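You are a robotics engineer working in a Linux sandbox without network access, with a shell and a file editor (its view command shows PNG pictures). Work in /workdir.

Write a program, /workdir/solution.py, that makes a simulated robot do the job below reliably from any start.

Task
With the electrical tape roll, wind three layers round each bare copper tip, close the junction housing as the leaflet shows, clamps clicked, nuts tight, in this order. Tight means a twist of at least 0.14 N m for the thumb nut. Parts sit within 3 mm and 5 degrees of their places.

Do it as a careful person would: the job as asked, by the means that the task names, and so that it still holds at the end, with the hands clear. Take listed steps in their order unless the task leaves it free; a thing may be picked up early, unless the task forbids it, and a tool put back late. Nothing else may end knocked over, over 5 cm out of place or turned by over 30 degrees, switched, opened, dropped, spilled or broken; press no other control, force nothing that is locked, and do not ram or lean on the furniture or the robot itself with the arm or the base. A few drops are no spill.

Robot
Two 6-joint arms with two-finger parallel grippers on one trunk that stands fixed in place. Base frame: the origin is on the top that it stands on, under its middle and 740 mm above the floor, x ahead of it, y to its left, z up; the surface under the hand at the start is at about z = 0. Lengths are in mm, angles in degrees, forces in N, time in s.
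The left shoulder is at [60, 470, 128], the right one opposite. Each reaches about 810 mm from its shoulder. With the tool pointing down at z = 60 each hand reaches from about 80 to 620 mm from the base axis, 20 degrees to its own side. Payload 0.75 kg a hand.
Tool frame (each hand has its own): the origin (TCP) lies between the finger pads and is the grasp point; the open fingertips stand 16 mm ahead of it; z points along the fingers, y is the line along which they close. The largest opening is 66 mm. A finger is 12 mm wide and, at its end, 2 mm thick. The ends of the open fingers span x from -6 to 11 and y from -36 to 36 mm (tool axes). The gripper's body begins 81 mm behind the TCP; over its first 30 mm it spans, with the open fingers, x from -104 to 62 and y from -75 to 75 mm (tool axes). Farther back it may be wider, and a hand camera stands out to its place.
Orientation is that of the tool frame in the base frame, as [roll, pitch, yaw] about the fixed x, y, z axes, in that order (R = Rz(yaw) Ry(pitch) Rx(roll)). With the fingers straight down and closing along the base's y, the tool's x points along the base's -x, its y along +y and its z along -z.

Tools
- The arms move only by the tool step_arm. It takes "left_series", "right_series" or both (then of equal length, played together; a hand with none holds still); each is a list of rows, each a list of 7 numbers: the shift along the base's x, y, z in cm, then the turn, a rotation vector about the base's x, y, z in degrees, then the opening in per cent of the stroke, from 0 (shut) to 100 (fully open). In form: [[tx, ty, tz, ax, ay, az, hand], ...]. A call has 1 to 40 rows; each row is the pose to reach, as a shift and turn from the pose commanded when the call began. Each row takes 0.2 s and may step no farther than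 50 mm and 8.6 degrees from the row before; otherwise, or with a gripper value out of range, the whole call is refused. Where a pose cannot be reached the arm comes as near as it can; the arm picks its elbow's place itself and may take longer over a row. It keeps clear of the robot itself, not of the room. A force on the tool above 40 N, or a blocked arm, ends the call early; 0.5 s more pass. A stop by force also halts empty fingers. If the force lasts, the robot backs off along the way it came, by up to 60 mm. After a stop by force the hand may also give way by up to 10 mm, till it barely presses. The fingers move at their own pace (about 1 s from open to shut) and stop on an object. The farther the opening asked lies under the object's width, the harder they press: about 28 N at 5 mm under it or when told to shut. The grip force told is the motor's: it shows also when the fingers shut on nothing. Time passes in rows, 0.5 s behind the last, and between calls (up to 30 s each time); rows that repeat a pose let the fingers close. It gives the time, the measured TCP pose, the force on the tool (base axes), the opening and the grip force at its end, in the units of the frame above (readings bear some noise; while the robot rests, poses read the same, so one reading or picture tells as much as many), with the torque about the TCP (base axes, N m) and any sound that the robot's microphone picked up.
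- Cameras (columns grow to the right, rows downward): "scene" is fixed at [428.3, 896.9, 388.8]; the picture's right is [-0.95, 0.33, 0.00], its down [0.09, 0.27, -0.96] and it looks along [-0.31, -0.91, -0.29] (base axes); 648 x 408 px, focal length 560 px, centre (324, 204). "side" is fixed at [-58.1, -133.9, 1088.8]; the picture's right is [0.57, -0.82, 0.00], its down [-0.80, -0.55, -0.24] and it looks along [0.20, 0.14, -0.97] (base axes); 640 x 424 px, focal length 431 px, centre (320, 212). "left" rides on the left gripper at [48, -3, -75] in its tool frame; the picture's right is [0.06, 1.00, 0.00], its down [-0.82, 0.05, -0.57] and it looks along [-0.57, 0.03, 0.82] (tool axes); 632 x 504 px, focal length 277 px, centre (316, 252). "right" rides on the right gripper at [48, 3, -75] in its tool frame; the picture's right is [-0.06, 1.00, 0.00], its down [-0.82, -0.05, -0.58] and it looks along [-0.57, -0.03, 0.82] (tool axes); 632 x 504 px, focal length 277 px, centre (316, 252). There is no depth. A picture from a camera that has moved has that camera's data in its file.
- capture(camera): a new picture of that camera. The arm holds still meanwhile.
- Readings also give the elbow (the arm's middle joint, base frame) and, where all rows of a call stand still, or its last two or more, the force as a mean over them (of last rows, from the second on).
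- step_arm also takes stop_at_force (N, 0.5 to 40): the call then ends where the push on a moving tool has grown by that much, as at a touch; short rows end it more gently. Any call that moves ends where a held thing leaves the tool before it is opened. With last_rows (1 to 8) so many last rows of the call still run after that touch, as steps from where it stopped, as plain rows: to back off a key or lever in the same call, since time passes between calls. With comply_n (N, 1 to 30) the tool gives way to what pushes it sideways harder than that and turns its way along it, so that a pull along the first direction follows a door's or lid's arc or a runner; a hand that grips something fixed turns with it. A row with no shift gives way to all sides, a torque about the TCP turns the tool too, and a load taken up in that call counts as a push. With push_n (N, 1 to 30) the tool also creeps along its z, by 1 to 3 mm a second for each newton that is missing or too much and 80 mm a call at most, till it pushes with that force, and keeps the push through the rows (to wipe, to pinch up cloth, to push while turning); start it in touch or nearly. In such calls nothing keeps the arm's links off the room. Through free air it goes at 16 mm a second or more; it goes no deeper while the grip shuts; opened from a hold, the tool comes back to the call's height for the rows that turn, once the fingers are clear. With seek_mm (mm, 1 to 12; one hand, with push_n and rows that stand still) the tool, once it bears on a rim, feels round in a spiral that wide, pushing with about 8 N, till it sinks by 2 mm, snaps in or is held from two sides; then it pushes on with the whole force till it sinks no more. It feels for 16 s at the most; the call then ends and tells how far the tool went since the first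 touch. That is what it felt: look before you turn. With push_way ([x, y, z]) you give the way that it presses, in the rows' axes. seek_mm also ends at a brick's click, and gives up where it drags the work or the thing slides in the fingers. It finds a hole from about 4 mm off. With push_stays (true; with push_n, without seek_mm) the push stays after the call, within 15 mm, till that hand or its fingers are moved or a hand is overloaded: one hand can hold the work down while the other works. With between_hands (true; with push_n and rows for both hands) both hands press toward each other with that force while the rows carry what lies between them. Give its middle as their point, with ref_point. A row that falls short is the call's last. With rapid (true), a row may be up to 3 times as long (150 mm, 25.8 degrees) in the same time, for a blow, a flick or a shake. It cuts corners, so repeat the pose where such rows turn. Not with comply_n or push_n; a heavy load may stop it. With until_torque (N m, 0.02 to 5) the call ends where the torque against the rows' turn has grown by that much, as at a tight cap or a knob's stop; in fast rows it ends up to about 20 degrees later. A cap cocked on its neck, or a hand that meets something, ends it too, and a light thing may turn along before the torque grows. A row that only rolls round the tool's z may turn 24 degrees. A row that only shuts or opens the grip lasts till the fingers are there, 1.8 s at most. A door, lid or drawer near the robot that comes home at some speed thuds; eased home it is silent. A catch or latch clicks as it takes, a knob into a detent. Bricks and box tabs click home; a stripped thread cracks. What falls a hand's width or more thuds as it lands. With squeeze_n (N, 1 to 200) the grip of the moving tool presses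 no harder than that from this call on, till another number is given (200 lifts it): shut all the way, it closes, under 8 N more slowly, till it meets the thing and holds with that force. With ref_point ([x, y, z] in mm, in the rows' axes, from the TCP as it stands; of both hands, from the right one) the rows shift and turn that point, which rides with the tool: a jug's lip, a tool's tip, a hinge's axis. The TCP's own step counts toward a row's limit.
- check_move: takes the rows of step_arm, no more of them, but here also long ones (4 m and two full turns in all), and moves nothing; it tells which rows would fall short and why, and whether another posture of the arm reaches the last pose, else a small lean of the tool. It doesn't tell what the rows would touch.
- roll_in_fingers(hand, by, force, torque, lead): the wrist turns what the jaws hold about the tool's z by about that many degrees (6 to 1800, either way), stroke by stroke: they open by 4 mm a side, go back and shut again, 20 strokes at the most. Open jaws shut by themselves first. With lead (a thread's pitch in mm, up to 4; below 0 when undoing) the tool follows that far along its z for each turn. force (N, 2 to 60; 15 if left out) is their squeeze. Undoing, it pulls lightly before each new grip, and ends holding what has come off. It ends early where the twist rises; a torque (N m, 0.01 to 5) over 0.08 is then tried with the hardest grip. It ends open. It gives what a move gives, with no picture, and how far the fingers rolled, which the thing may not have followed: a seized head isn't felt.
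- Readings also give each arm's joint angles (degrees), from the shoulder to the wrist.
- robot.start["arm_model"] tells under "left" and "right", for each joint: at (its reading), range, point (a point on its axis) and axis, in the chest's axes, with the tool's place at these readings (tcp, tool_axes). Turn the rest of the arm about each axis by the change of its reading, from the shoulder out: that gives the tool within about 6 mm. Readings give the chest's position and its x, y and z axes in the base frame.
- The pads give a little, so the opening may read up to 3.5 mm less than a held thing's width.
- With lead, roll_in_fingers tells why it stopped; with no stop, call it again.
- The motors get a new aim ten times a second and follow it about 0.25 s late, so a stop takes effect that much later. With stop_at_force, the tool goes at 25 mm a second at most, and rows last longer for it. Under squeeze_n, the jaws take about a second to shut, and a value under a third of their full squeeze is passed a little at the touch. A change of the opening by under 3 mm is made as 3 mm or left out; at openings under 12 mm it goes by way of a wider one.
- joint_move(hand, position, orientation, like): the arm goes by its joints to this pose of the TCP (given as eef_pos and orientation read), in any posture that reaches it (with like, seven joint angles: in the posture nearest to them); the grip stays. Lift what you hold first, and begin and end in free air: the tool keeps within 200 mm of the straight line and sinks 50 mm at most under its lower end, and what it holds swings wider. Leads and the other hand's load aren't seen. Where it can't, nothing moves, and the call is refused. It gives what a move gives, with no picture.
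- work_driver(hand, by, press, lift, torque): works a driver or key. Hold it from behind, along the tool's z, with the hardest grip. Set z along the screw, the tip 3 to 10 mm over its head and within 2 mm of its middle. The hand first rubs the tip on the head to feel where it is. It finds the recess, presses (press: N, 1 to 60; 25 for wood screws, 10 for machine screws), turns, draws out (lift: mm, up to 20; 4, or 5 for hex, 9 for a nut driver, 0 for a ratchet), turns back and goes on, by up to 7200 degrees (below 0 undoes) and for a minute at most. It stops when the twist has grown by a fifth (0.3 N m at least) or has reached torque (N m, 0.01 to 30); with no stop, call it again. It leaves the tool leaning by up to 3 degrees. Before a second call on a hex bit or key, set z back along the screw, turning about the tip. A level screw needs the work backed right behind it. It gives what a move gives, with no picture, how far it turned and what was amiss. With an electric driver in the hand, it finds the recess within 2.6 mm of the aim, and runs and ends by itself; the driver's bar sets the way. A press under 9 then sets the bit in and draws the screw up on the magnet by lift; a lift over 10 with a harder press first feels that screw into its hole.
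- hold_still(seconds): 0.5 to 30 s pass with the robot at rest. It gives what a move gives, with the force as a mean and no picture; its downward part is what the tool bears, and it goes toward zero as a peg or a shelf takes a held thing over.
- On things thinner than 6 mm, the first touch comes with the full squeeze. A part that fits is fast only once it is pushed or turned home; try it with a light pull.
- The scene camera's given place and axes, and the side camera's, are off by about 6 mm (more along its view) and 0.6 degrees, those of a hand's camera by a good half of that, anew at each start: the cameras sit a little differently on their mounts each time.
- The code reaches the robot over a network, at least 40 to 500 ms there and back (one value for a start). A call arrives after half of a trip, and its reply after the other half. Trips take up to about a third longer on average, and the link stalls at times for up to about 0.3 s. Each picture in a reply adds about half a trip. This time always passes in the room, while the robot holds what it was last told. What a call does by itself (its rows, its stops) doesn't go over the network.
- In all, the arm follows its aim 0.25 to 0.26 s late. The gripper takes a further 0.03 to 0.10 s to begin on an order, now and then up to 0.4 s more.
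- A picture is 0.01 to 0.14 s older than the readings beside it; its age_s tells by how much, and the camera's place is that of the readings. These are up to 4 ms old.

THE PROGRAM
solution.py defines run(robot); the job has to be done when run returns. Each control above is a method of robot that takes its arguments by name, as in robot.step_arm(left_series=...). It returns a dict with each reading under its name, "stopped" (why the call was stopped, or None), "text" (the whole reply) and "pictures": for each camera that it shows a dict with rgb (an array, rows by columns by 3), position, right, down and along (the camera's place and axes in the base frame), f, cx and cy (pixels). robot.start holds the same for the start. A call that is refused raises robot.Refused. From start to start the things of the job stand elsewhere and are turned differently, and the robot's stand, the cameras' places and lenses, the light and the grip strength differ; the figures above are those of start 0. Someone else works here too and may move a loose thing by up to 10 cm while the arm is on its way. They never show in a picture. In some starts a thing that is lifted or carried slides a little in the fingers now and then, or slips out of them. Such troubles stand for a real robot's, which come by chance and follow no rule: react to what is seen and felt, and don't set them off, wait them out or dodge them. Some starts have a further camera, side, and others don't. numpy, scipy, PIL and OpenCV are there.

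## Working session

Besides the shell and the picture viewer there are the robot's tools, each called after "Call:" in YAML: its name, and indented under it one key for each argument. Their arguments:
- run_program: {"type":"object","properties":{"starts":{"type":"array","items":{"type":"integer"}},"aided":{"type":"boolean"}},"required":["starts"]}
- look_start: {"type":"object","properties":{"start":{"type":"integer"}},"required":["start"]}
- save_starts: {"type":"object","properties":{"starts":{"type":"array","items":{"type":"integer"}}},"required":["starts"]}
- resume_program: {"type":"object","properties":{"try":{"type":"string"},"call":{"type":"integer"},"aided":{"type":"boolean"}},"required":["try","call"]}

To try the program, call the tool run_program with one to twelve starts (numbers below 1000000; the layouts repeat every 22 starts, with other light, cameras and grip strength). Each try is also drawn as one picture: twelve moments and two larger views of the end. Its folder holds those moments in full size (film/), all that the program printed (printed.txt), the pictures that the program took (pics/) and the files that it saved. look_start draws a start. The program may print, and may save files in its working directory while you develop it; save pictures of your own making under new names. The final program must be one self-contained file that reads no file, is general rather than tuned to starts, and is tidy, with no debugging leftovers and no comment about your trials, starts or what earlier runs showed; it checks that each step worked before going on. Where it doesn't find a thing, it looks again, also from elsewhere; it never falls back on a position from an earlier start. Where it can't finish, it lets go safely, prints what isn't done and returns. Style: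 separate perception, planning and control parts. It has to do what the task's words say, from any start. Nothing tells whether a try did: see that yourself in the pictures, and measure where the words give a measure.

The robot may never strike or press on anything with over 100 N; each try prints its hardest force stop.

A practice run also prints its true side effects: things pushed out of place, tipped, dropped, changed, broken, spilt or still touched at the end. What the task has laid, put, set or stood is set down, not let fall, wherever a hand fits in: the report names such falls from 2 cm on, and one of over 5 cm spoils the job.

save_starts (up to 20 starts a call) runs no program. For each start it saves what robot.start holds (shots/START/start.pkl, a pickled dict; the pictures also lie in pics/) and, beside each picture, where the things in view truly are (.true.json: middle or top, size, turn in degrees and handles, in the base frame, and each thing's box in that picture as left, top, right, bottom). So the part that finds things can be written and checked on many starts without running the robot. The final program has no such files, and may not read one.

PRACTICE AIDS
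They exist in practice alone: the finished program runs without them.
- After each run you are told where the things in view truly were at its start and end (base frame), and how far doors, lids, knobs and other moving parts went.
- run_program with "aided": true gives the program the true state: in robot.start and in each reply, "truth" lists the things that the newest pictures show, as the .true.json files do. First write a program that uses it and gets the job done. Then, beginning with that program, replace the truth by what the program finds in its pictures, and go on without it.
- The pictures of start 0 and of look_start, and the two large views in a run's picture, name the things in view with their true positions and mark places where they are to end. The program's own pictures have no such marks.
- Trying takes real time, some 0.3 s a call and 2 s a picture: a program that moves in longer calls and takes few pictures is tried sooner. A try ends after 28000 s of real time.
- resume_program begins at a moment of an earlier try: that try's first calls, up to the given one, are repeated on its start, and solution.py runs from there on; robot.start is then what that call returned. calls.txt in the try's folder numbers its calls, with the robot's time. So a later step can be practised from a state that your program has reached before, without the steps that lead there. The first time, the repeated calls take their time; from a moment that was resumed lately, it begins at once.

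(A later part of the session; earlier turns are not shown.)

```bash
cd /workdir && cat src/90_job.py
```

```text
# ======================================================================================
# The job
# ======================================================================================

class Job:
    """The steps of the job. Each one checks its result, and can be begun anew after a trouble."""

    ATTEMPTS = 5
    TIDYING = "putting the roll back"           # the one step that no other depends on
    LAYERS, OVERLAP = 3, 0.5        # turns of tape
    TAPE_OVERHANG = 2.0             # by which the tape is wider than the copper, on each side
    TEAR_OFF = (90.0, 140.0)        # the lifts that tear the tape
    STROKE_START, STROKE = -155.0, 315.0        # of the last joint, when it turns a nut
    TIGHT, SURELY_TIGHT = 0.30, 0.42            # N m as read, the joint's friction included

    def __init__(self, robot):
        self.bench, self.refusal = Workbench(robot), robot.Refused
        self.wound = set()          # the ends whose tips have their layers
        self.begun_nuts = {}        # for each end, the arm that went to its stud and the nut's pose

    @property
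    def scene(self):
        return self.bench.scene

    def steps(self):
        ends = {1: "left", -1: "right"}
        return ([("finding the housing and the parts", self.bench.get_bearings)]
                + [(f"taping the {ends[side]} tip", partial(self.tape, side)) for side in ends]
                + [(self.TIDYING, self.put_roll_back)]
                + [(f"bending the {ends[side]} joint", partial(self.bend, side)) for side in ends]
                + [(f"the {ends[side]} clamp", partial(self.clamp, side)) for side in ends]
                + [("the cover", self.cover)]
                + [(f"the {ends[side]} nut", partial(self.nut, side)) for side in ends])

    def attempt(self, name, step):
        """Do a step; after a trouble free the hands, look again and begin it anew."""
        for again in range(self.ATTEMPTS):
            try:
                if again and self.bench.has_bearings:
                    self.bench.free_hands()
                    self.bench.look_again()
                step()
                return True
            except (Trouble, self.refusal) as trouble:
                print(f"Trouble with {name}: {trouble}")
        return False

    def draw_back(self):
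        return self.attempt("drawing the hands back", self.bench.free_hands)

    # ---- Tape

    def holder(self):
        return next((arm for arm in self.bench.arms if arm.held), None)

    def tape(self, side):
        bench, errand = self.bench, taping_errand(self.scene)
        for rounds_left in (3, 2, 1, 0):
            arm = self.holder() or bench.fetch(errand)[0]
            _, level = best_pose(self.scene, arm, arm.held.part, arm.held.grasp, errand.goals,
                                 errand.shifts)
            tip = Pose(copper(self.scene, side), level.R)
            start = touching_side(arm, arm.placing(tip), tip.p)
            bench.travel(arm, arm.placing(tip.shifted(ORBIT * heading(start) + Z * 40)), within=3)
            bench.look_at_held(arm)
            if rounds_left > 1 and not arm.holds_well:
                bench.put_aside(arm)
                continue
            try:
                if side not in self.wound:
                    self.stick_on(arm, tip, heading(start))
                    if self.wind(arm, self.scene.end(side), tip, start):
                        self.wound.add(side)
            finally:
                self.tear_off(arm)
            if side in self.wound:
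                return
        raise Trouble("the tape does not cover the copper")

    def stick_on(self, arm, tip, outward):
        """Press the roll's rim on the copper."""
        self.bench.align(arm, tip.shifted((ROLL.half[0] + 12) * outward), 0.8)
        arm.go(arm.placing(tip.shifted((ROLL.half[0] - 1) * outward)), 12, touching=True)
        arm.tether = tip.p

    def tear_off(self, arm):
        arm.tether = None
        for rise in self.TEAR_OFF if arm.held else ():
            arm.go(lifted(arm, arm.pose, rise), 70, touching=True)

    def wind(self, arm, end, tip, start):
        """Circle the tip until both ends of the copper have had their layers.
        Returns whether the tape is seen to cover it."""
        def swing(angles):
            stopped = arm.follow([arm.placing(tip.shifted(ORBIT * heading(a))) for a in angles])
            if stopped:
                raise Trouble(f"the roll was held up: {stopped}")

        for _ in range(3):
            swing([start] * 2)
        layers = np.zeros(2)
        for angle in range(15, 360 * (self.LAYERS + 2), 15):
            swing(start - angle + np.array([10, 5, 0]))
            too_high = arm.carried.p[2] - tip.p[2]
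            layers += (np.array([too_high, -too_high]) < self.TAPE_OVERHANG) * 15 / 360
            if layers.min() >= self.LAYERS + self.OVERLAP:
                return True
            if angle % 90 == 0:
                view = self.bench.look_at_held(arm)
                if angle == 720 and bare_copper(view, end):
                    return False
        return layers.min() >= self.LAYERS

    def put_roll_back(self):
        bench, arm, home = self.bench, self.holder(), self.bench.homes[ROLL]
        if arm and not bench.set_down_at_one_of(arm, [home]):
            if not bench.set_down_at_one_of(arm, alike(ROLL, home)):
                bench.put_aside(arm)
        roll = bench.loose(ROLL)[0]
        if np.linalg.norm(roll.pose.p - home.p) > 15:
            bench.set_down(*bench.fetch(Errand(ROLL, alike(ROLL, home))))

    # ---- Joints, clamps and cover

    def bend(self, side):
        """Push a joint over into the box, with the hand of its own side."""
        bench, end = self.bench, self.scene.end(side)
        arm = next(arm for arm in bench.arms if arm.side == side)
        poses = [pusher(end, side, angle) for angle in np.linspace(-14, 103, 32)]
        arm.grip(arm.STROKE)
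        bench.travel(arm, poses[0].shifted(Z * 60))
        bench.sight_housing(arm)
        arm.grip(0)
        arm.move(poses[0], 50, within=1.5)
        bench.sight_housing(arm)
        arm.move(poses[0], 50, within=1.5)
        arm.follow(poses[1:], touching=True)
        arm.rise(60)
        arm.grip(arm.STROKE)
        if (joint_angle(bench.sight_housing(arm), end) or 0) < 78:
            raise Trouble("the joint does not lie flat")
        self.scene.upright.discard(side)

    def put_on(self, kind, seat, pins):
        """Fetch a part, slip it over its pins and leave it there."""
        bench = self.bench
        arm, seat = bench.fetch(Errand(kind, alike(kind, seat)))
        part = arm.held.part
        bench.slip_on(arm, seat, pins)
        bench.let_go(arm)
        bench.count_as_fitted(part, seat)
        bench.confirm(arm, part)
        return part

    def clamp(self, side):
        seat = self.scene.end(side) @ Pose((0, PIN_Y, BOARD[2] + CLAMP.half[2]))
        part = self.bench.part_at(CLAMP, seat) or self.put_on(CLAMP, seat, PIN_TOP - BOARD[2])
        for _ in range(3):
            if not self.bench.clicked():
                self.bench.press_on(part)
        if not self.bench.clicked():
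            raise Trouble("the clamp does not click")
        self.bench.sounds.clear()

    def cover(self):
        bench, seat = self.bench, self.scene.housing @ Pose(Z * (BOX[2] + COVER.half[2]))
        if bench.part_at(COVER, seat):
            return
        # The cover hides the housing, so the empty hand takes its bearings there beforehand.
        plan = plan_carry(self.scene, bench.arms, bench.loose(COVER)[0],
                          Errand(COVER, alike(COVER, seat)))
        if plan.direct and plan.rating > 0:
            plan.arm.grip(plan.arm.STROKE)
            bench.travel(plan.arm, (plan.goal @ plan.grasp.tool).shifted(Z * 14), within=2)
            bench.sight_housing(plan.arm)
        self.put_on(COVER, seat, STUD_TOP - BOX[2])

    # ---- Nuts

    def nut(self, side):
        bench = self.bench
        part = side in self.begun_nuts and self.nut_on_stud(*self.begun_nuts[side])
        if not part:
            top = self.scene.end(side) @ Pose((0, STUD_Y, STUD_TOP + NUT.half[2]))
            arm, top = bench.fetch(Errand(NUT, alike(NUT, top), GRASPS[NUT][:1]))
            part = arm.held.part
            self.begun_nuts[side] = arm, min((top @ turn for turn in turns(5)), key=lambda pose: abs(
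                arm.chain.joints(arm.placing(pose))[5] - self.STROKE_START))
            self.start_thread(*self.begun_nuts[side])
        arm, top = self.begun_nuts[side]
        arm.held = None
        bench.count_as_fitted(part, top.shifted(-Z * 2))
        self.run_down(arm, part, top)
        bench.let_go(arm, 40)
        part.pose = top.shifted(-Z * THREAD_LENGTH)
        bench.confirm(arm, part)

    def nut_on_stud(self, arm, top):
        """The nut that an earlier attempt has left on this stud, or None."""
        part = Part(NUT, top.shifted(-Z * THREAD_LENGTH / 2))
        arm.grip(45)
        self.bench.travel(arm, (top @ GRASPS[NUT][0].tool).shifted(Z * 22), within=2)
        self.bench.sight_housing(arm)
        self.scene.forget(part)
        return part if self.bench.measure_fitted(arm, part) else None

    def start_thread(self, arm, top):
        """Turn the held nut onto its stud until it stands a light pull."""
        self.bench.travel(arm, arm.placing(top.shifted(Z * 35)), within=2)
        self.bench.look_at_held(arm)
        for aside in (0, 1.5, -1.5):
            self.bench.lower_onto(arm, top.shifted(aside * arm.pose.R[:, 0]), 3)
            arm.roll(self.STROKE, 60)
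            before = arm.pose
            arm.go(before.shifted(Z * 8), 20, touching=True)
            if arm.pose.p[2] < before.p[2] + 5:
                arm.go(before, 20, touching=True)
                return
            arm.go(before.shifted(Z * 20), 30)
            arm.roll(-self.STROKE, 110)
        raise Trouble("the nut does not take the thread")

    def regrip(self, arm, part, pad, squeeze):
        """Open, turn back to other flats and take the nut where it is seen, at this x of the pads."""
        def round_nut(x):
            return grasp_at(part.pose.p, (x, 0, 10.5), pointing_down(arm.pose.yaw + 180))

        arm.grip(33)
        if arm.miss(round_nut(0.5)) > 2.5:
            arm.move(round_nut(0.5), 20, within=1.5)
        arm.roll(-NUT.FLATS * ((arm.q[5] - self.STROKE_START + 5) // NUT.FLATS), 100)
        seen = self.bench.measure_fitted(arm, part) or part.pose
        part.pose = part.pose.shifted((seen.p - part.pose.p) * (1, 1, 0.5))
        arm.move(round_nut(pad), 20, within=1.2)
        arm.grip(0, squeeze_n=squeeze)

    @staticmethod
    def turn_nut(arm, angle, speed, **options):
        stopped = arm.roll(angle, speed, **options)
        if arm.gap < 1.5 * NUT.half[0]:
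            raise Trouble("the fingers have lost the nut")
        return stopped

    def run_down(self, arm, part, top):
        """Turn the nut stroke by stroke with a light grip, and tighten it where it stops."""
        seat = top.p[2] - THREAD_LENGTH
        for stroke in range(12):
            self.regrip(arm, part, 2, 17)
            before = arm.q[5]
            stopped = self.turn_nut(arm, self.STROKE_START + self.STROKE - before, 75,
                                    until_torque=0.06)
            sunk = THREAD_PITCH * (arm.q[5] - before) / 360
            part.pose = part.pose.shifted(-Z * min(sunk, part.pose.p[2] - seat))
            overdue = stroke * THREAD_PITCH * self.STROKE / 360 > THREAD_LENGTH - 1
            if (stopped or overdue) and self.tighten(arm, part):
                return
        raise Trouble("the nut does not come down")

    def tighten(self, arm, part):
        """Turn the nut on in small steps with the hardest grip, until the twist is high or the
        nut's corners force the jaws open. Returns whether that came about."""
        self.regrip(arm, part, 3.5, 200)
        narrowest, hardest = arm.gap, 0.0
        for step in range(40):
            self.turn_nut(arm, 3, 15)
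            twist = -arm.moment @ arm.reading.R[:, 2]
            narrowest, hardest = min(narrowest, arm.gap), max(hardest, twist)
            forced_open = arm.gap > narrowest + 0.45
            if hardest > (self.TIGHT if forced_open else self.SURELY_TIGHT):
                return True
            if step > 20 and twist < self.TIGHT / 2:
                break
        return False


def run(robot):
    job, not_done, can_go_on = Job(robot), [], True
    for name, step in job.steps():
        if not can_go_on:
            not_done.append(name)
        elif not job.attempt(name, step):
            not_done.append(name)
            can_go_on = job.draw_back() and name == job.TIDYING
    if can_go_on:
        job.draw_back()
    print("Not done: " + ", ".join(not_done) if not_done else "All steps are done.")
```

```bash
cd /workdir && cat src/00_geometry.py src/10_perception.py
```

```text
"""Tape two wire joints, bend them flat and close their junction housing.

Lengths are in mm, angles in degrees, forces in N. Poses are in the base frame unless
said otherwise. The file has five parts: geometry, perception, planning, control, the job.
"""
import itertools
import re
from collections import namedtuple
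from functools import partial

import cv2
import numpy as np
from scipy.linalg import block_diag
from scipy.ndimage import gaussian_filter1d
from scipy.spatial.transform import Rotation


class Trouble(Exception):
    """A step could not be done."""


# ======================================================================================
# Geometry: poses, and the measures of the robot and of the things
# ======================================================================================

X, Y, Z = np.eye(3)


def rot(vector):
    return Rotation.from_rotvec(np.asarray(vector, float), degrees=True).as_matrix()


def rotvec(matrix):
    return Rotation.from_matrix(matrix).as_rotvec(degrees=True)


def unit(vectors):
    return vectors / np.maximum(np.linalg.norm(vectors, axis=-1, keepdims=True), 1e-9)


def wrap(angle, period=360.0):
    return (angle + period / 2) % period - period / 2


def bearing(vector):
    return np.degrees(np.arctan2(vector[1], vector[0]))


def heading(angle):
    return rot(Z * angle) @ X


def pointing_down(yaw=0.0, pitch=0.0):
    """Tool axes with the fingers down. At yaw 0 the hand's camera looks along +x, and a
    positive pitch turns it further down."""
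    return rot(Z * yaw) @ rot(Y * pitch) @ np.diag([-1.0, 1.0, -1.0])


class Pose:
    def __init__(self, p=(0, 0, 0), R=np.eye(3)):
        self.p = np.array(p, float)
        self.R = np.array(R, float)

    def __matmul__(self, other):
        return Pose(self(other.p), self.R @ other.R)

    def __call__(self, points):
        return np.asarray(points, float) @ self.R.T + self.p

    def inv(self):
        return Pose(-self.R.T @ self.p, self.R.T)

    def shifted(self, shift):
        return Pose(self.p + shift, self.R)

    def moved(self, twist):
        """Shifted by twist[:3] and turned about its own origin by twist[3:]."""
        return Pose(self.p + twist[:3], rot(twist[3:]) @ self.R)

    def twist_to(self, other):
        return np.r_[other.p - self.p, rotvec(other.R @ self.R.T)]

    @property
    def yaw(self):
        return bearing(self.R[:, 0])


def lying(x, y, yaw=0.0, z=0.0):
    return Pose((x, y, z), rot(Z * yaw))


def distance_beyond(beyond):
    return (np.linalg.norm(np.maximum(beyond, 0), axis=1) + np.minimum(beyond.max(1), 0)).min()


def box_distance(points, pose, half):
    return distance_beyond(np.abs(pose.inv()(points)) - half)


def cylinder_distance(points, a, b, radius):
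    axis, offsets = np.subtract(b, a), points - np.add(a, b) / 2
    along = offsets @ unit(axis)
    across = np.linalg.norm(offsets - np.outer(along, unit(axis)), axis=1)
    return distance_beyond(np.c_[across - radius, np.abs(along) - np.linalg.norm(axis) / 2])


POLE = ((0, 0, 98), (-165, 0, 570))            # the ends of the robot's camera pole


class Chain:
    """Kinematics of one arm: waist, shoulder, elbow, forearm roll, wrist pitch, tool roll."""

    UPPER_ARM, FOREARM, HAND = 305.94, 300.0, 199.7
    LOW = np.array([-172.0, -88.0, 14.0, -172.0, 12.0, -171.0])
    HIGH = np.array([172.0, 79.0, 172.0, 172.0, 123.0, 171.0])

    def __init__(self, side):
        self.shoulder = np.array([60.0, 470.0 * side, 128.0])

    def joints(self, pose):
        a, b = self.UPPER_ARM, self.FOREARM
        wrist = pose.p - self.HAND * pose.R[:, 2] - self.shoulder
        elbow = np.arccos(np.clip((wrist @ wrist - a * a - b * b) / (2 * a * b), -1, 1))
        lean = (np.arctan2(np.hypot(*wrist[:2]), wrist[2])
                - np.arctan2(b * np.sin(elbow), a + b * np.cos(elbow)))
        waist, lean, elbow = bearing(wrist), np.degrees(lean), np.degrees(elbow)
        m = (rot(Z * waist) @ rot(Y * (lean + elbow))).T @ pose.R
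        return np.r_[waist, lean, elbow, bearing(m[:, 2]),
                     np.degrees(np.arccos(np.clip(m[2, 2], -1, 1))),
                     bearing((-m[2, 0], m[2, 1]))]

    def links(self, q):
        """The tool's pose, and each joint's axis and a point on it."""
        waist = rot(Z * q[0])
        upper, fore = waist @ rot(Y * q[1]), waist @ rot(Y * (q[1] + q[2]))
        rolled = fore @ rot(Z * q[3])
        tool = rolled @ rot(Y * q[4]) @ rot(Z * q[5])
        elbow = self.shoulder + self.UPPER_ARM * upper[:, 2]
        wrist = elbow + self.FOREARM * fore[:, 2]
        axes = np.array([Z, waist[:, 1], waist[:, 1], fore[:, 2], rolled[:, 1], tool[:, 2]])
        points = np.array([self.shoulder, self.shoulder, elbow, wrist, wrist, wrist])
        return Pose(wrist + self.HAND * tool[:, 2], tool), axes, points

    def pose(self, q):
        return self.links(q)[0]

    def jacobian(self, q):
        """The tool's twist for one degree of each joint."""
        tool, axes, points = self.links(q)
        return np.vstack([np.radians(np.cross(axes, tool.p - points)).T, axes.T])

    def gravity(self, q):
        """The torque of the arm's weight on each joint, in N m."""
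        tool, axes, points = self.links(q)
        masses = [((points[1] + points[2]) / 2, 0.8, 1), ((points[2] + points[3]) / 2, 0.75, 2),
                  (points[3] + 80 * tool.R[:, 2], 0.9, 5)]
        return np.array([sum(axes[i] @ np.cross(at - points[i], -9.81e-3 * kg * Z)
                             for at, kg, last in masses if i <= last) for i in range(6)])

    def margin(self, q):
        """About how many degrees the joints stay within their limits, and keep the forearm off
        the camera pole; negative if the posture cannot be taken."""
        forearm = np.linspace(*self.links(q)[2][2:4], 16)
        return min((q - self.LOW).min(), (self.HIGH - q).min(),
                   cylinder_distance(forearm, *POLE, 80) / 2)


# The housing's frame lies on the table under its middle, with y along the lead.
BOARD = np.array([60.0, 160.0, 11.9])          # half width, half length, height
BOX = np.array([40.0, 75.0, 47.6])
BOX_INSIDE, BOX_FLOOR = np.array([36.4, 71.45]), 16.0
STUD_Y, STUD_TOP, THREAD_LENGTH, THREAD_PITCH = 64.0, 58.5, 6.5, 1.0
PIN_X, PIN_Y, PIN_TOP = 12.0, 112.5, 22.8
JOINT_PIVOT = np.array([-14.0, 45.0, 24.0])    # the other one lies opposite
JOINT_LENGTH, COPPER_LENGTH = 78.0, 12.5

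FINGERTIP = 16.2                               # ahead of the TCP


# ======================================================================================
# Perception
# ======================================================================================

def sample(image, pixels):
    pixels = np.asarray(pixels, np.float32)
    return cv2.remap(image, pixels[..., 0], pixels[..., 1], cv2.INTER_LINEAR,
                     borderMode=cv2.BORDER_REPLICATE)


def soft_step(value, at, width):
    return 0.5 + 0.5 * np.tanh((value - at) / width)


def ridges(image, width):
    """By how much lines thinner than this width stand out from the image."""
    return cv2.morphologyEx(image, cv2.MORPH_TOPHAT, np.ones((width, width), np.uint8))


def table_colour(picture):
    """The colour of the green table top: that of the greenest part of the picture."""
    pixels = cv2.blur(np.asarray(picture["rgb"], np.float32), (5, 5))[::4, ::4].reshape(-1, 3)
    pixels = pixels[pixels.mean(1) > 0.5 * np.percentile(pixels.mean(1), 80)]
    logs = np.log(pixels + 8)
    greenness = logs[:, 1] - 0.7 * logs[:, 0] - 0.3 * logs[:, 2]
    return np.median(pixels[greenness > np.percentile(greenness, 95) - 0.06], axis=0)


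class View:
    """A picture, with the pose of the tool that carried the camera and the camera's mount.
    Its colours are balanced on the table top, which this camera shows in the colour `table`."""

    TABLE = np.array([98.0, 122.0, 108.0])

    def __init__(self, picture, table, tool, mount, gap, posture):
        self.rgb = np.asarray(picture["rgb"])
        self.f = picture["f"]
        self.centre = np.array([picture["cx"], picture["cy"]]) - 0.5
        self.size = np.array(self.rgb.shape[1::-1])
        self.tool, self.mount, self.gap, self.posture = tool, mount, gap, posture
        colour = cv2.GaussianBlur(self.rgb.astype(np.float32), (0, 0), 0.6)
        self.colour = colour * (self.TABLE / table).astype(np.float32)
        self.grey = self.colour.mean(2)
        logs = np.log(self.colour + 8)
        self.redness = logs[..., 0] - logs[..., 1]
        yellowness = (logs[..., 0] + logs[..., 1]) / 2 - logs[..., 2]
        self.yellow = soft_step(yellowness - 1.3 * np.maximum(self.redness, 0), 0.36, 0.15)
        self.brown = soft_step(self.redness, 0.05, 0.06)
        self.not_table = soft_step(self.redness, -0.115, 0.035)
        self.hidden = np.zeros(self.grey.shape, np.float32)

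    @property
    def camera(self):
        return self.tool @ self.mount

    def pixels(self, in_camera):
        return self.f * in_camera[..., :2] / np.maximum(in_camera[..., 2:], 1e-3) + self.centre

    def project(self, points):
        return self.pixels(self.camera.inv()(points))

    def on_plane(self, pixels, z):
        rays = (np.asarray(pixels, float) - self.centre) / self.f
        rays = np.concatenate([rays, np.ones_like(rays[..., :1])], -1) @ self.camera.R.T
        return self.camera.p + rays * (z - self.camera.p[2]) / np.minimum(rays[..., 2:], -1e-3)

    def shows(self, pixels, border=3):
        inside = ((pixels > border) & (pixels < self.size - 1 - border)).all(-1)
        flat = np.clip(pixels, -10, 2000).reshape(-1, pixels.shape[-2], 2)
        return inside & (sample(self.hidden, flat).reshape(inside.shape) < 0.1)

    def hide(self, corners_in_camera, grow=3):
        """Leave the picture of a convex body out of all searches."""
        hull = cv2.convexHull(np.clip(self.pixels(corners_in_camera), -4000, 4000).astype(np.int32))
        cv2.fillConvexPoly(self.hidden, hull, 1.0)
        cv2.polylines(self.hidden, [hull], True, 1.0, 2 * grow + 1)

    def hide_fingers(self):
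        self.hidden[:] = 0
        for part, side in itertools.product(FINGER_PARTS, (1, -1)):
            self.hide(self.mount.inv()((part + Y * self.gap / 2) * (1, side, 1)))


# ---- Fitting the edges of a known shape to a picture

Edges = namedtuple("Edges", "points tangents outward")
Fit = namedtuple("Fit", "x information support count")


def line(a, b, outward, count):
    a, b = np.asarray(a, float), np.asarray(b, float)
    steps = (np.arange(count)[:, None] + 0.5) / count
    return Edges(a + steps * (b - a), np.tile(unit(b - a), (count, 1)),
                 np.tile(np.asarray(outward, float), (count, 1)))


def polygon(corners, z, spacing):
    """The edges of a level polygon whose corners run anticlockwise."""
    corners = np.c_[np.asarray(corners, float), np.full(len(corners), z)]
    return joined(line(a, b, unit(np.cross(b - a, Z)), max(2, int(np.linalg.norm(b - a) / spacing)))
                  for a, b in zip(corners, np.roll(corners, -1, 0)))


def rectangle(x, y, z, spacing):
    return polygon([(x, y), (-x, y), (-x, -y), (x, -y)], z, spacing)


def circle(centre, radius, count):
    angles = np.linspace(0, 2 * np.pi, count, endpoint=False)
    outward = np.c_[np.cos(angles), np.sin(angles), np.zeros(count)]
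    return Edges(np.asarray(centre, float) + radius * outward, np.cross(Z, outward), outward)


def joined(parts):
    return Edges(*map(np.concatenate, zip(*parts)))


def subset(edges, keep):
    return Edges(*(part[keep] for part in edges))


def facing(edges, eye):
    return ((eye - edges.points) * edges.outward).sum(1) > 0


def hits(points, eye, boxes, since):
    """Whether the lines from the points (0) to the eye (1) meet a box beyond `since`."""
    rays = eye - points
    rays = np.where(np.abs(rays) < 1e-9, 1e-9, rays)
    hit = np.zeros(len(rays), bool)
    for low, high in boxes:
        a, b = (np.add(low, 0.1) - points) / rays, (np.subtract(high, 0.1) - points) / rays
        hit |= np.maximum(a, b).min(1) > np.maximum(np.minimum(a, b).max(1), since)
    return hit


def unblocked(edges, eye, boxes):
    """The edges that none of the boxes (low corner, high corner) hides from the eye."""
    return subset(edges, ~hits(edges.points, eye, boxes, 0))


def silhouette(edges, eye, boxes):
    """Those of the boxes' edges that have the background on one side."""
    aside = unit(np.cross(edges.tangents, eye - edges.points))
    one, other = (hits(edges.points + k * aside, eye, boxes, -np.inf) for k in (0.5, -0.5))
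    return subset(edges._replace(outward=np.where(one[:, None], -aside, aside)), one != other)


def prism(corners, low, high, spacing):
    return joined([polygon(corners, low, spacing), polygon(corners, high, spacing)]
                  + [line((*each, low), (*each, high), unit(np.array([*each, 0.0])),
                          max(2, int((high - low) / spacing))) for each in corners])


def drum_outline(radius, half_height, eye):
    near, far = np.sign(eye[2]) * half_height * Z, -np.sign(eye[2]) * half_height * Z
    top, foot = circle(near, radius, 60), circle(far, radius, 60)
    return joined([subset(top, ~facing(top, eye)), subset(foot, facing(foot, eye))])


def placed(pose, edges):
    return Edges(pose(edges.points), edges.tangents @ pose.R.T, edges.outward @ pose.R.T)


def in_picture(view, pose, edges):
    """The edges' pixels, and there the directions along them and outward across them."""
    pixels = view.pixels(pose(edges.points))
    along = unit(view.pixels(pose(edges.points + 0.1 * edges.tangents)) - pixels)
    across = along[:, ::-1] * (-1, 1)
    out = view.pixels(pose(edges.points + 0.1 * edges.outward)) - pixels
    return pixels, along, across * np.where((across * out).sum(1) < 0, -1, 1)[:, None]


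def match_edges(view, pose, edges, reach, inside):
    """Search across each edge for its picture: for a fall of the image `inside` on the way
    out if that is given, else for any change of colour."""
    pixels, along, across = in_picture(view, pose, edges)
    steps = np.arange(-reach - 0.5, reach + 0.51, 0.5)
    strips = np.clip(pixels[:, None] + steps[:, None] * across[:, None], -10, 2000)
    profile = sum(sample(view.colour if inside is None else inside,
                         strips + k * along[:, None]) for k in (-1, 0, 1)) / 3
    slope = gaussian_filter1d(profile, max(1.2, reach / 10), axis=1, order=1)
    score = np.linalg.norm(slope, axis=2) / 1.5 if inside is None else -slope / 0.02
    score = score * view.shows(strips)
    best = score[:, 1:-1].argmax(1) + 1
    left, peak, right = (score[np.arange(len(best)), best + k] for k in (-1, 0, 1))
    offset = steps[best] + 0.25 * (left - right) / np.minimum(left - 2 * peak + right, -1e-6)
    seen = (pose(edges.points)[:, 2] > 15) & view.shows(pixels[None])[0]
    found = seen & (peak > 1) & (peak >= left) & (peak >= right)
    return seen, found, pixels + offset[:, None] * across, across


def fit_shape(view, place, spread, stages, x=None):
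    """Fit the parameters x of a shape's pose in the camera, place(x), with the prior
    covariance `spread` about zero. A stage is (edges for an eye, reach in pixels, inside)."""
    prior = np.linalg.inv(spread)
    x = np.zeros(len(prior)) if x is None else np.array(x, float)
    failed = Fit(x, np.zeros_like(prior), 0.0, 0)
    for shape, reach, inside in stages:
        edges = shape(place(x).inv().p)
        if len(edges.points) < 8:
            return failed
        seen, found, pixels, across = match_edges(view, place(x), edges, reach, inside)
        if found.sum() < 8:
            return failed
        points, pixels, across = edges.points[found], pixels[found], across[found]

        def misses(at):
            return ((view.pixels(place(at)(points)) - pixels) * across).sum(1)

        noise = max(0.45, reach / 6)
        for scale in (3, 2, 1, 1):
            miss = misses(x)
            slope = np.array([(misses(x + step) - miss) / 0.01 for step in 0.01 * np.eye(len(x))])
            weight = 1 / (noise ** 2 + (miss / scale) ** 2)
            information = slope * weight @ slope.T / 4
            x = x - np.linalg.solve(information + prior, slope * weight @ miss / 4 + prior @ x)
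    close = int((np.abs(misses(x)) < 0.8).sum())
    return Fit(x, information, close / seen.sum(), close)


def spread_of(*sigmas):
    return np.diag(np.square(np.array(sigmas, float)))


# ---- The hand's camera against the fingers

# Outline of a finger in the tool frame, with y counted outward from its pad:
# two points, the direction out of the finger, and the number of samples.
FINGER_LINES = [((8.93, 2.29, 16.23), (18.95, 23.04, -32.66), (0, 1, 0.4), 24),
                ((-1.76, 0.21, 13.4), (-23.91, 6.42, -47.21), (-0.3, -1, 0), 24),
                ((8.41, -0.04, 16.27), (0.67, -0.11, 16.15), (0, -1, 0.2), 10),
                ((9.56, 7.84, -55.03), (-2.98, 7.34, -55.27), (0, 1, 0), 12)]
FINGER_PARTS = [np.array([(-1, 0, 16.2), (9, 0, 16.2), (-1, 2.3, 16.2), (9, 2.3, 16.2),
                          (-24, 6.4, -47), (19, 6.4, -47), (19, 23, -33), (19, 30, -47),
                          (-24, 30, -47)]),
                np.array(list(itertools.product((-28, 26), (5, 45), (-42, -62))))]


def finger_edges(gap, lines):
    one = joined(line(*each) for each in lines)
    one = one._replace(points=one.points + Y * gap / 2)
    return joined([one, Edges(*(part * (1, -1, 1) for part in one))])


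def fit_mount(views):
    """The camera's pose in the tool frame, from the open fingers' outline in several views."""
    view = views[0]
    view.hidden[:] = 0
    usual, bright = np.percentile([each.grey for each in views], (50, 80), axis=0).astype(np.float32)
    darkness, brightness = -0.8 * np.log(bright + 50), usual / -100
    flanks = finger_edges(view.gap, FINGER_LINES[:2])
    outline = finger_edges(view.gap, FINGER_LINES)
    stages = ([(lambda eye: flanks, reach, darkness) for reach in (30, 20, 10)]
              + [(lambda eye: outline, 8, darkness)]
              + [(lambda eye: outline, reach, brightness) for reach in (4, 3, 2)])
    fit = max((fit_shape(view, lambda x: view.mount.moved(x).inv(),
                         spread_of(3.5, 3.5, 3.5, 0.35, 0.35, 0.35), stages, (*guess, 0, 0, 0))
               for guess in itertools.product((-8, 0, 8), repeat=3)),
              key=lambda each: each.count)
    return view.mount.moved(fit.x), fit


# ---- The housing

BOARD_TOP = rectangle(*BOARD, 4)
BOARD_FOOT = rectangle(*BOARD[:2], 0, 4)
HOUSING_EDGES = joined([BOARD_TOP, BOARD_FOOT, rectangle(*BOX[:2], BOARD[2], 3)])
RIM_EDGES = joined([rectangle(*BOX, 3), rectangle(*BOX_INSIDE, BOX[2], 3)])
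HOUSING_BODIES = [(BOARD * (-1, -1, 0), BOARD)] + [
    (np.minimum(a, b), np.maximum(a, b)) for s in (1, -1) for a, b in (
        ((s * BOX_INSIDE[0], -BOX[1], 0), BOX * (s, 1, 1)),
        ((-BOX[0], s * BOX_INSIDE[1], 0), BOX * (1, s, 1)))]
COVER_BODIES = [((-BOX[0], -BOX[1], 0), BOX + Z * 3.3), ((-15, -29.5, 0), (15, 29.5, BOX[2] + 20))]
STUD_TOPS = joined(circle((0, y, STUD_TOP), 2.9, 20) for y in (-STUD_Y, STUD_Y))


def fit_tool_to_housing(view, housing, spread, covered=False):
    """The twist from the view's tool pose to the one from which the housing looks so."""
    edges = joined([HOUSING_EDGES, STUD_TOPS if covered else RIM_EDGES])
    bodies = HOUSING_BODIES + (COVER_BODIES if covered else [])

    def board_outline(eye):
        return unblocked(joined([subset(BOARD_TOP, ~facing(BOARD_TOP, eye)),
                                 subset(BOARD_FOOT, facing(BOARD_FOOT, eye))]), eye, bodies)

    sigmas = np.sqrt(np.diag(spread))
    reach = 3 * view.f * np.hypot(np.radians(sigmas[3:].max()),
                                  sigmas[:3].max() / view.camera.p[2])
    stages = [(board_outline, r, view.brown) for r in (45, 30, 15, 8) if r < 1.6 * reach]
    stages += [(lambda eye: unblocked(edges, eye, bodies), r, None) for r in (5, 3, 2)]
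    return fit_shape(view, lambda x: (view.tool.moved(x) @ view.mount).inv() @ housing,
                     spread, stages)


def top_view(view, image, z, grid):
    """An image of the view as seen from above on the level z, and where it is known."""
    in_camera = view.camera.inv()(np.dstack([*grid, np.full(grid[0].shape, z)]))
    pixels = np.clip(view.pixels(in_camera), -10, 2000)
    return sample(image, pixels), view.shows(pixels) & (in_camera[..., 2] > 20)


def find_housing(view):
    """The rough pose of the wooden board with the box on it, and how well it matches."""
    cell = 4.0
    xs, ys = np.arange(-250, 750, cell), np.arange(-800, 800, cell)
    woody, known = top_view(view, view.brown, BOARD[2], np.meshgrid(xs, ys))
    evidence = ((2 * woody - 1) * known).astype(np.float32)
    offsets = np.dstack(np.meshgrid(*[np.arange(-50, 51) * cell] * 2))
    best = (-np.inf, None)
    for yaw in range(-90, 90, 4):
        local = np.abs(offsets @ rot(Z * yaw)[:2, :2])
        board = (local < BOARD[:2]).all(2)
        bare = board & ~(local < BOX[:2] + 8).all(2)
        around = (local < BOARD[:2] + 20).all(2) & ~board
        score = cv2.filter2D(evidence, -1, (bare / bare.sum() - around / around.sum()) / 2,
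                             borderType=cv2.BORDER_CONSTANT)
        row, column = np.unravel_index(score.argmax(), score.shape)
        if score.max() > best[0]:
            best = (score.max(), lying(xs[column], ys[row], yaw))
    return best
```

```bash
cd /workdir && cat src/14_parts.py src/16_joints.py src/18_errors.py
```

```text
# ---- The loose parts. A part's frame lies in its middle, with z up as it is fitted.

def turns(step):
    return [lying(0, 0, yaw) for yaw in range(0, 360, step)]


def mean_fall(view, image, inside, outside):
    """By how much the image falls from some pixels to others, where most of them are seen."""
    inside, outside = np.clip([inside[None], outside[None]], -10, 2000)
    seen = view.shows(inside) & view.shows(outside)
    fall = (sample(image, inside) - sample(image, outside)) * seen
    return float(fall.sum() / max(seen.sum(), 0.7 * seen.size, 1))


class Kind:
    """half: half the size. symmetries: the turns that make no difference.
    rests: the ways in which it may lie on a level top. stops: those in which it is set down."""

    symmetries = turns(15) + [turn @ Pose(R=rot(X * 180)) for turn in turns(15)]
    rests = stops = [np.eye(3)]

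    def resting(self, x, y, yaw, rest, level=0.0):
        return Pose((x, y, level + np.abs(rest[2]) @ self.half), rot(Z * yaw) @ rest)

    def blocks(self):
        """Boxes about the part's middle that hold it, each as its far upper corner."""
        return [self.half]

    def contrast(self, view, pose):
        """By how much the picture looks more like the part just inside its outline than outside."""
        in_camera = view.camera.inv() @ pose
        pixels, _, across = in_picture(view, in_camera, self.outline(in_camera.inv().p))
        offset = max(3.0, 2 * view.f / np.linalg.norm(in_camera.p))
        return mean_fall(view, self.looks(view), pixels - offset * across, pixels + offset * across)


class Roll(Kind):
    name, half = "tape roll", np.array([24.5, 24.5, 8.5])
    CORE = (17.35, 18.9)

    def outline(self, eye):
        return drum_outline(self.half[0], self.half[2], eye)

    def core(self, eye):
        blur = max(0, np.linalg.norm(eye) / 250 - 0.6) * np.array([-1, 1])
        inner, outer = (circle(np.sign(eye[2]) * self.half * Z, r, 60) for r in self.CORE + blur)
        return joined([inner._replace(outward=-inner.outward), outer])

    def looks(self, view):
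        """Thin light lines, such as the edge of the core."""
        return 2 * ridges(np.log(view.colour[..., 0] + 12), 7)

    def contrast(self, view, pose):
        core, face = (view.project(pose(circle(Z * self.half * np.sign(pose.R[2, 2]), r, 60).points))
                      for r in (np.mean(self.CORE), 22))
        return min(mean_fall(view, np.minimum(self.looks(view), 0.7), core, face) / 0.5, 1)

    def stages(self, view, reaches, on_table, scale):
        core = self.looks(view) * (1 if scale < 1.8 else view.brown)
        stages = [(self.core, reach, core) for reach in reaches + [3]]
        if scale < 1.8:
            return stages
        return stages + [(lambda eye: joined([self.core(eye), self.outline(eye)]), 2, None)]


class Nut(Kind):
    name, half = "thumb nut", np.array([10.7, 10.7, 8.0])
    symmetries = turns(15)
    rests = [np.eye(3), *(turn.R @ rot(X * 90) for turn in turns(30)), rot(X * 180)]
    stops = rests[:-1]
    # Its profile, from the plain collar underneath over the ribbed grip to the face.
    HEIGHTS, RADII = (-8.0, -5.3, -3.8, 7.0, 8.0), (8.8, 8.8, 10.95, 10.95, 10.1)
    RIBS, BORE, MOUTH = 11.2, 3.15, 3.8
    FLATS, FLATS_GAP = 45.0, 20.1       # the angle between flats, and the widest gap read on them

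    def in_the_way(self, edges, eye, steps):
        """Whether the nut is met at one of these steps along the edges' lines of sight."""
        points = edges.points + steps[:, None, None] * unit(eye - edges.points)
        radii = np.interp(points[..., 2], self.HEIGHTS, self.RADII, 0, 0)
        return (np.hypot(points[..., 0], points[..., 1]) < radii - 0.1).any(0)

    def ring(self, index):
        ring = circle(Z * self.HEIGHTS[index], self.RADII[index], 60)
        return ring._replace(outward=ring.outward + Z * np.sign(self.HEIGHTS[index]))

    def flanks(self, eye):
        radius, low, high = self.RIBS, *self.HEIGHTS[2:4]
        apart = np.degrees(np.arccos(min(radius / np.hypot(*eye[:2]), 1)))
        ways = [heading(bearing(eye) + turn) for turn in (-apart, apart)]
        return joined(line(radius * way + Z * low, radius * way + Z * high, way,
                           int(12 * (1 - abs(unit(eye)[2])))) for way in ways)

    def outline(self, eye, rings=(0, 2, 3, 4)):
        edges = joined([self.flanks(eye), *map(self.ring, rings)])
        return subset(edges, ~self.in_the_way(edges, eye, np.arange(-20, 20, 0.7)))

    def details(self, eye):
        near, bore, others = (4, self.BORE, (0, 2)) if eye[2] > 0 else (0, self.MOUTH, (2, 3, 4))
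        if abs(unit(eye - Z * self.HEIGHTS[near])[2]) < 0.3:
            return self.outline(eye)
        return joined([self.ring(near), circle(Z * self.HEIGHTS[near], bore, 30),
                       self.outline(eye, others)])

    def looks(self, view):
        warmth = np.log((view.colour[..., 0] + 8) / (view.colour[..., 2] + 8))
        glare = soft_step(np.maximum(view.grey + 30, view.rgb[..., 0]), 240, 10)
        return np.max([view.yellow, soft_step(warmth, 0.9, 0.1), glare], 0)

    def stages(self, view, reaches, on_table, scale):
        brass = (self.looks(view) if on_table else
                 np.sqrt(np.maximum(view.colour[..., 0] - view.colour[..., 2], 0) + 4) / 8)
        stages = [(self.outline, reach, brass) for reach in reaches]
        if scale < 1.6:
            return stages + [(self.outline, 2, None)]
        return stages + [(self.details, reach, None) for reach in (4, 2)]


class Clamp(Kind):
    name, half = "lead clamp", np.array([20.0, 8.0, 10.0])
    symmetries = turns(180)
    rests = [rot(X * angle) for angle in (0, 90, -90, 180)]
    stops = [turn.R @ rest for turn, rest in itertools.product(turns(30)[:6], rests[:3])]
    GROOVE, HOLE = (3.6, -3.4), 2.9
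    BODIES = [((-20, -8, GROOVE[1]), (20, 8, 10)),
              ((-20, -8, -10), (-GROOVE[0], 8, 0)), ((GROOVE[0], -8, -10), (20, 8, 0))]
    EDGES = placed(Pose(R=rot(90 * X)), prism(
        [(20, 10), (-20, 10), (-20, -10), (-GROOVE[0], -10), (-GROOVE[0], GROOVE[1]), GROOVE,
         (GROOVE[0], -10), (20, -10)], -8, 8, 1.3))

    def outline(self, eye):
        return silhouette(self.EDGES, eye, self.BODIES)

    def details(self, eye):
        holes = [circle((x, 0, 10 * np.sign(eye[2])), self.HOLE, 16) for x in (-PIN_X, PIN_X)]
        return joined([unblocked(self.EDGES, eye, self.BODIES)]
                      + (holes if abs(unit(eye)[2]) > 0.5 else []))

    def looks(self, view):
        return view.yellow

    def stages(self, view, reaches, on_table, scale):
        return ([(self.outline, reach, view.yellow) for reach in reaches]
                + [(self.details, 2, None)])


class Cover(Kind):
    name, half = "cover", np.array([40.0, 75.0, 10.0])
    symmetries = turns(180)
    stops = [turn.R for turn in turns(30)[:6]]
    PLATE, HANDLE, LABEL, HOLE = 3.3, (15.0, 29.5), (12.05, 26.05), 3.9
    BODIES = [(-half, (40, 75, PLATE - 10)), ((-HANDLE[0], -HANDLE[1], -10), (*HANDLE, 10))]
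    TOP, FOOT = rectangle(40, 75, PLATE - 10, 2.5), rectangle(40, 75, -10, 2.5)

    def blocks(self):
        return [np.array(high) for _, high in self.BODIES]

    def label(self, eye):
        return rectangle(*self.LABEL, 9.8, 1.5)

    def outline(self, eye):
        return unblocked(joined([subset(self.TOP, ~facing(self.TOP, eye)),
                                 subset(self.FOOT, facing(self.FOOT, eye))]), eye, self.BODIES[1:])

    def details(self, eye):
        holes = [circle((0, y, self.PLATE - 10), self.HOLE, 16) for y in (-STUD_Y, STUD_Y)]
        return unblocked(joined([self.label(eye), self.TOP, *holes]), eye, self.BODIES[1:])

    def looks(self, view):
        return view.not_table

    def stages(self, view, reaches, on_table, scale):
        return ([(self.label, reach, view.yellow) for reach in reaches]
                + [(self.outline, reach, view.not_table) for reach in (10, 5) if on_table]
                + [(self.details, reach, None) for reach in (3, 2)])


ROLL, NUT, CLAMP, COVER = Roll(), Nut(), Clamp(), Cover()


def fit_part(view, kind, guess, spread, on_table=True):
    """The pose of a part near the guess, and the fit. `spread` is the guess's covariance."""
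    camera = view.camera.inv()
    scale = view.f / np.linalg.norm(camera(guess.p))
    slack = 3.5 * scale * np.sqrt(spread.diagonal()[:3].max())
    reaches = [r for r in (28, 18, 10, 6, 4) if r < max(slack, 6.5)]
    fit = fit_shape(view, lambda x: camera @ guess.moved(x), spread,
                    kind.stages(view, reaches, on_table, scale))
    return guess.moved(fit.x), fit


def levelled(pose, guess):
    """The pose with no other tilt than the guess has."""
    return Pose(pose.p, rot(guess.twist_to(pose)[3:] * Z) @ guess.R)


def hide_part(view, kind, pose, grow=3):
    in_camera = view.camera.inv() @ pose
    points = in_camera(kind.outline(in_camera.inv().p).points)
    if len(points) > 2 and points[:, 2].min() > 5:
        view.hide(points, grow)


TABLE_CELL = 2.0
TABLE_GRID = np.meshgrid(np.arange(-150, 620, TABLE_CELL), np.arange(-720, 720, TABLE_CELL))
Sighting = namedtuple("Sighting", "score kind pose")


def roll_guesses(view, level_at):
    """The places on the table and on the housing at which a ring like the core shows."""
    off = np.abs(np.hypot(*np.meshgrid(*[np.arange(-13, 14) * TABLE_CELL] * 2)) - np.mean(ROLL.CORE))
    ring, beside = off < 1, (off > 3) & (off < 5.4)
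    for level in (0, BOARD[2], BOX_FLOOR):
        red, known = top_view(view, np.log(view.colour[..., 0] + 12), level + 2 * ROLL.half[2],
                              TABLE_GRID)
        score = cv2.filter2D(np.minimum(ridges(red, 3) / 0.2, 1) * known, -1,
                             ring / ring.sum() - beside / beside.sum())
        for cell in zip(*np.nonzero((score == cv2.dilate(score, np.ones((21, 21)))) & (score > 0.42))):
            x, y = TABLE_GRID[0][cell], TABLE_GRID[1][cell]
            if level_at((x, y, 0)) == level:
                yield [(ROLL, ROLL.resting(x, y, 0, np.eye(3), level))]


def yellow_guesses(view, level_at):
    """For each yellow patch, the parts that it might belong to."""
    mask = cv2.morphologyEx(((NUT.looks(view) > 0.5) & (view.hidden == 0)).astype(np.uint8),
                            cv2.MORPH_CLOSE, np.ones((3, 3), np.uint8))
    count, labels, stats, middles = cv2.connectedComponentsWithStats(mask)
    for i in np.flatnonzero(stats[1:, cv2.CC_STAT_AREA] > 50) + 1:
        level = level_at(view.on_plane(middles[i], 20))
        points = view.on_plane(np.argwhere(labels == i)[:, ::-1], level + 9)
        middle = points.mean(0)
        seen = view.camera.inv()(middle)
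        area = len(points) * (seen[2] / view.f) ** 2 * unit(seen)[2]
        yaw = bearing(np.linalg.eigh(np.cov(points[:, :2].T))[1][:, 1])
        guesses = []
        if 170 < area < 650:
            # From afar a nut looks alike however it lies.
            guesses += [(NUT, NUT.resting(*middle[:2], 0, rest, level))
                        for rest in NUT.rests[:None if np.linalg.norm(seen) < 180 else 1]]
        if 430 < area < 1600:
            guesses += [(CLAMP, CLAMP.resting(*middle[:2], yaw, rest, level))
                        for rest in CLAMP.rests]
        if 400 < area < 1700:
            x, y, _ = view.on_plane(middles[i], level + 20)
            guesses.append((COVER, COVER.resting(x, y, yaw + 90, np.eye(3), level)))
        yield guesses


def table_around(view, kind, pose):
    """The share of bare table in a ring round the part."""
    ring = circle(pose.p * (1, 1, 0), np.hypot(*kind.half[:2]) + 14, 40).points
    pixels = view.project(ring)[None]
    return 1 - np.mean(np.r_[sample(view.not_table, pixels)[view.shows(pixels)], 1.0])


def sight_part(view, kind, guess):
    """The sighting of a part that rests about as guessed; it scores 0 if there is none.
    A broad part may also be propped up on a lead or an edge."""
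    def scored(aside, height, tilt):
        pose, fit = fit_part(view, kind, guess, spread_of(aside, aside, height, tilt, tilt, 10))
        seen = fit.support > 0.5 and fit.count > 30 and -7 < fit.x[2] < 2.8 * height
        nearness = 1.2 - np.linalg.norm(guess.p - view.camera.p) / 1500
        return fit.support * kind.contrast(view, pose) * nearness if seen else 0.0, pose

    score, pose = scored(4.5, 2.5, 0.7)
    propped_score, propped = scored(6, 7, 6) if kind in (ROLL, COVER) else (0.0, None)
    if 0.8 * propped_score > score:
        return Sighting(0.8 * propped_score, kind, propped)
    return Sighting(score, kind, levelled(pose, guess))


def detect_parts(view, level_at):
    """The loose parts that the view shows. level_at(point) is the height of the top there."""
    sightings = []
    for guesses in itertools.chain(roll_guesses(view, level_at), yellow_guesses(view, level_at)):
        rivals = [sight_part(view, kind, guess) for kind, guess in guesses
                  if np.linalg.norm(guess.p - view.camera.p) < 520
                  and (level_at(guess.p) > 0 or table_around(view, kind, guess) > 0.3)]
        sightings += sorted((s for s in rivals if s.score > 0.4), key=lambda s: -s.score)[:1]
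    return sightings


class TableMap:
    """What else is on the table: slim things such as leads, which are low, and broad ones
    ahead of the robot's feet such as the cards, which rise with a slope."""

    LOW_HEIGHT, TALL_SLOPE, FEET_END = 9.0, np.radians(68), 175.0

    def __init__(self):
        self.weight, self.covered = np.zeros((2, *TABLE_GRID[0].shape), np.float32)
        self.to_low = self.to_tall = np.full(TABLE_GRID[0].shape, 1000, np.float32)

    def add(self, view):
        """Take in a view in which the known things are hidden."""
        evidence, known = top_view(view, view.not_table, 3, TABLE_GRID)
        x, y, z = view.camera.p
        weight = known * (1e5 / ((TABLE_GRID[0] - x) ** 2 + (TABLE_GRID[1] - y) ** 2 + z * z)) ** 3
        self.weight += weight
        self.covered += weight * evidence

    def settle(self):
        _, labels, stats, _ = cv2.connectedComponentsWithStats(
            (self.covered > 0.45 * self.weight).astype(np.uint8))
        low = ((labels > 0) & (stats[labels, cv2.CC_STAT_AREA] > 40)).astype(np.uint8)
        tall = low * (TABLE_GRID[0] > self.FEET_END)
        for operation, cells in ((cv2.MORPH_CLOSE, 5), (cv2.MORPH_OPEN, 25), (cv2.MORPH_CLOSE, 61)):
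            tall = cv2.morphologyEx(tall, operation, np.ones((cells, cells), np.uint8))
        self.to_low = TABLE_CELL * cv2.distanceTransform(1 - low, cv2.DIST_L2, 5)
        self.to_tall = TABLE_CELL * (cv2.distanceTransform(1 - tall, cv2.DIST_L2, 5)
                                     - cv2.distanceTransform(tall, cv2.DIST_L2, 5))

    def distance(self, points):
        cells = (points[None, :, :2] - (TABLE_GRID[0][0, 0], TABLE_GRID[1][0, 0])) / TABLE_CELL
        heights = points[:, 2]
        low = np.hypot(sample(self.to_low, cells)[0], np.maximum(heights - self.LOW_HEIGHT, 0))
        tall = (sample(self.to_tall, cells)[0] * np.sin(self.TALL_SLOPE)
                + heights * np.cos(self.TALL_SLOPE))
        return min(low.min(), tall.min())


# ---- The wire joints. `end` is the housing's frame, turned so that the joint lies at +y.

def joint_pixels(view, end, angle, lengths, offsets):
    """Pixels along a joint that is bent by this angle, a row for each offset from its axis."""
    axis = end.R @ rot(X * angle) @ Z
    points = end(JOINT_PIVOT) + np.outer(lengths, axis)
    aside = unit(np.cross(axis, points.mean(0) - view.camera.p))
    return view.project(points + np.outer(offsets, aside)[:, None])


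def bare_copper(view, end):
    """Whether an upright tip shows copper rather than black tape."""
    pixels = joint_pixels(view, end, 0, JOINT_LENGTH - np.linspace(COPPER_LENGTH - 1.5, 2.5, 18),
                          np.linspace(-2, 2, 9))
    bare = (view.colour[..., 0] - view.colour[..., 2]) / 6 + np.maximum(view.grey - 50, 0) / 25
    return np.convolve(sample(bare, pixels).mean(1), np.ones(5) / 5, "valid").min() > 1.2


def joint_angle(view, end):
    """By what angle a joint is bent, from its red or blue twist; None if it is not seen."""
    logs = np.log(view.colour + 8)
    colours = soft_step(view.redness, 0.6, 0.15), soft_step(logs[..., 2] - logs[..., 0], 0.5, 0.15)
    angles, scores = np.arange(-20, 101, 4), []
    for angle in angles:
        pixels = joint_pixels(view, end, angle, np.linspace(25, 62, 30), np.linspace(-4, 4, 17))
        scores.append(max(np.convolve(sample(colour, pixels).mean(1), np.ones(9) / 9, "valid").max()
                          for colour in colours))
    scores = np.array(scores)
    return angles[scores > 0.9 * scores.max()].mean() if scores.max() > 0.5 else None


# ---- Where the hands truly are

class ArmErrors:
    """Learns how far the tool truly lies from its reading, as a Gaussian process over the
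    joint angles, from views of the housing."""

    BASE = np.array([10.0, 10.0, 3.0, 1.0, 1.0, 2.5])
    LOCAL = np.array([0.6, 0.6, 0.5, 0.15, 0.15, 0.15])
    NOISE = np.array([0.2, 0.2, 0.2, 0.05, 0.05, 0.05])

    def __init__(self, chain):
        self.chain = chain
        self.postures, self.features, self.tools, self.noises = [], [], [], []

    def features_at(self, q):
        tool, jacobian = self.chain.pose(q), self.chain.jacobian(q)
        base = np.eye(6)
        base[:3, 3:] = np.radians(np.cross(np.eye(3), tool.p - self.chain.shoulder)).T
        return np.hstack([2 * jacobian, base * self.BASE,
                          np.kron(np.eye(2), tool.R) * (1.5, 1.5, 1.5, 0.7, 0.7, 0.7),
                          jacobian * self.chain.gravity(q) * (0, 0.3, 0.5, 2, 2, 2),
                          0.7 * jacobian * np.sin(np.radians(q)),
                          0.7 * jacobian * np.cos(np.radians(q))])

    def covariance_with(self, q, features):
        near = np.exp(-0.5 * np.square((np.array(self.postures) - q) / 18).sum(1))
        return (features @ np.vstack(self.features).T
                + np.kron(near, np.diag(self.LOCAL ** 2)))

    def add(self, q, tool, information):
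        self.postures.append(q)
        self.features.append(self.features_at(q))
        self.tools.append(tool)
        self.noises.append(np.linalg.inv(information + 1e-4 * np.eye(6)) + np.diag(self.NOISE ** 2))
        self.solve()

    def change_frame(self, change):
        self.tools = [change @ tool for tool in self.tools]
        self.solve()

    def solve(self):
        joint = np.vstack([self.covariance_with(*each)
                           for each in zip(self.postures, self.features)])
        self.inverse = np.linalg.inv(joint + block_diag(*self.noises))
        self.weights = self.inverse @ np.concatenate(
            [self.chain.pose(q).twist_to(tool) for q, tool in zip(self.postures, self.tools)])

    def shoulder(self):
        """Where the arm's shoulder seems to be."""
        shift = np.vstack(self.features)[:, 6:9].T @ self.weights * self.BASE[:3]
        return self.chain.shoulder + shift

    def twist(self, q):
        if not self.postures:
            return np.zeros(6)
        return self.covariance_with(q, self.features_at(q)) @ self.weights

    def spread(self, q):
        features = self.features_at(q)
        spread = features @ features.T + np.diag(self.LOCAL ** 2 + self.NOISE ** 2)
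        if self.postures:
            shared = self.covariance_with(q, features)
            spread -= shared @ self.inverse @ shared.T
        return spread

    def true_pose(self, q):
        return self.chain.pose(q).moved(self.twist(q))

    def joints_for(self, pose, rounds=3):
        """The joint readings at which the tool truly has this pose."""
        q = self.chain.joints(pose)
        for _ in range(rounds):
            q = self.chain.joints(pose.moved(-self.twist(q)))
        return q
```

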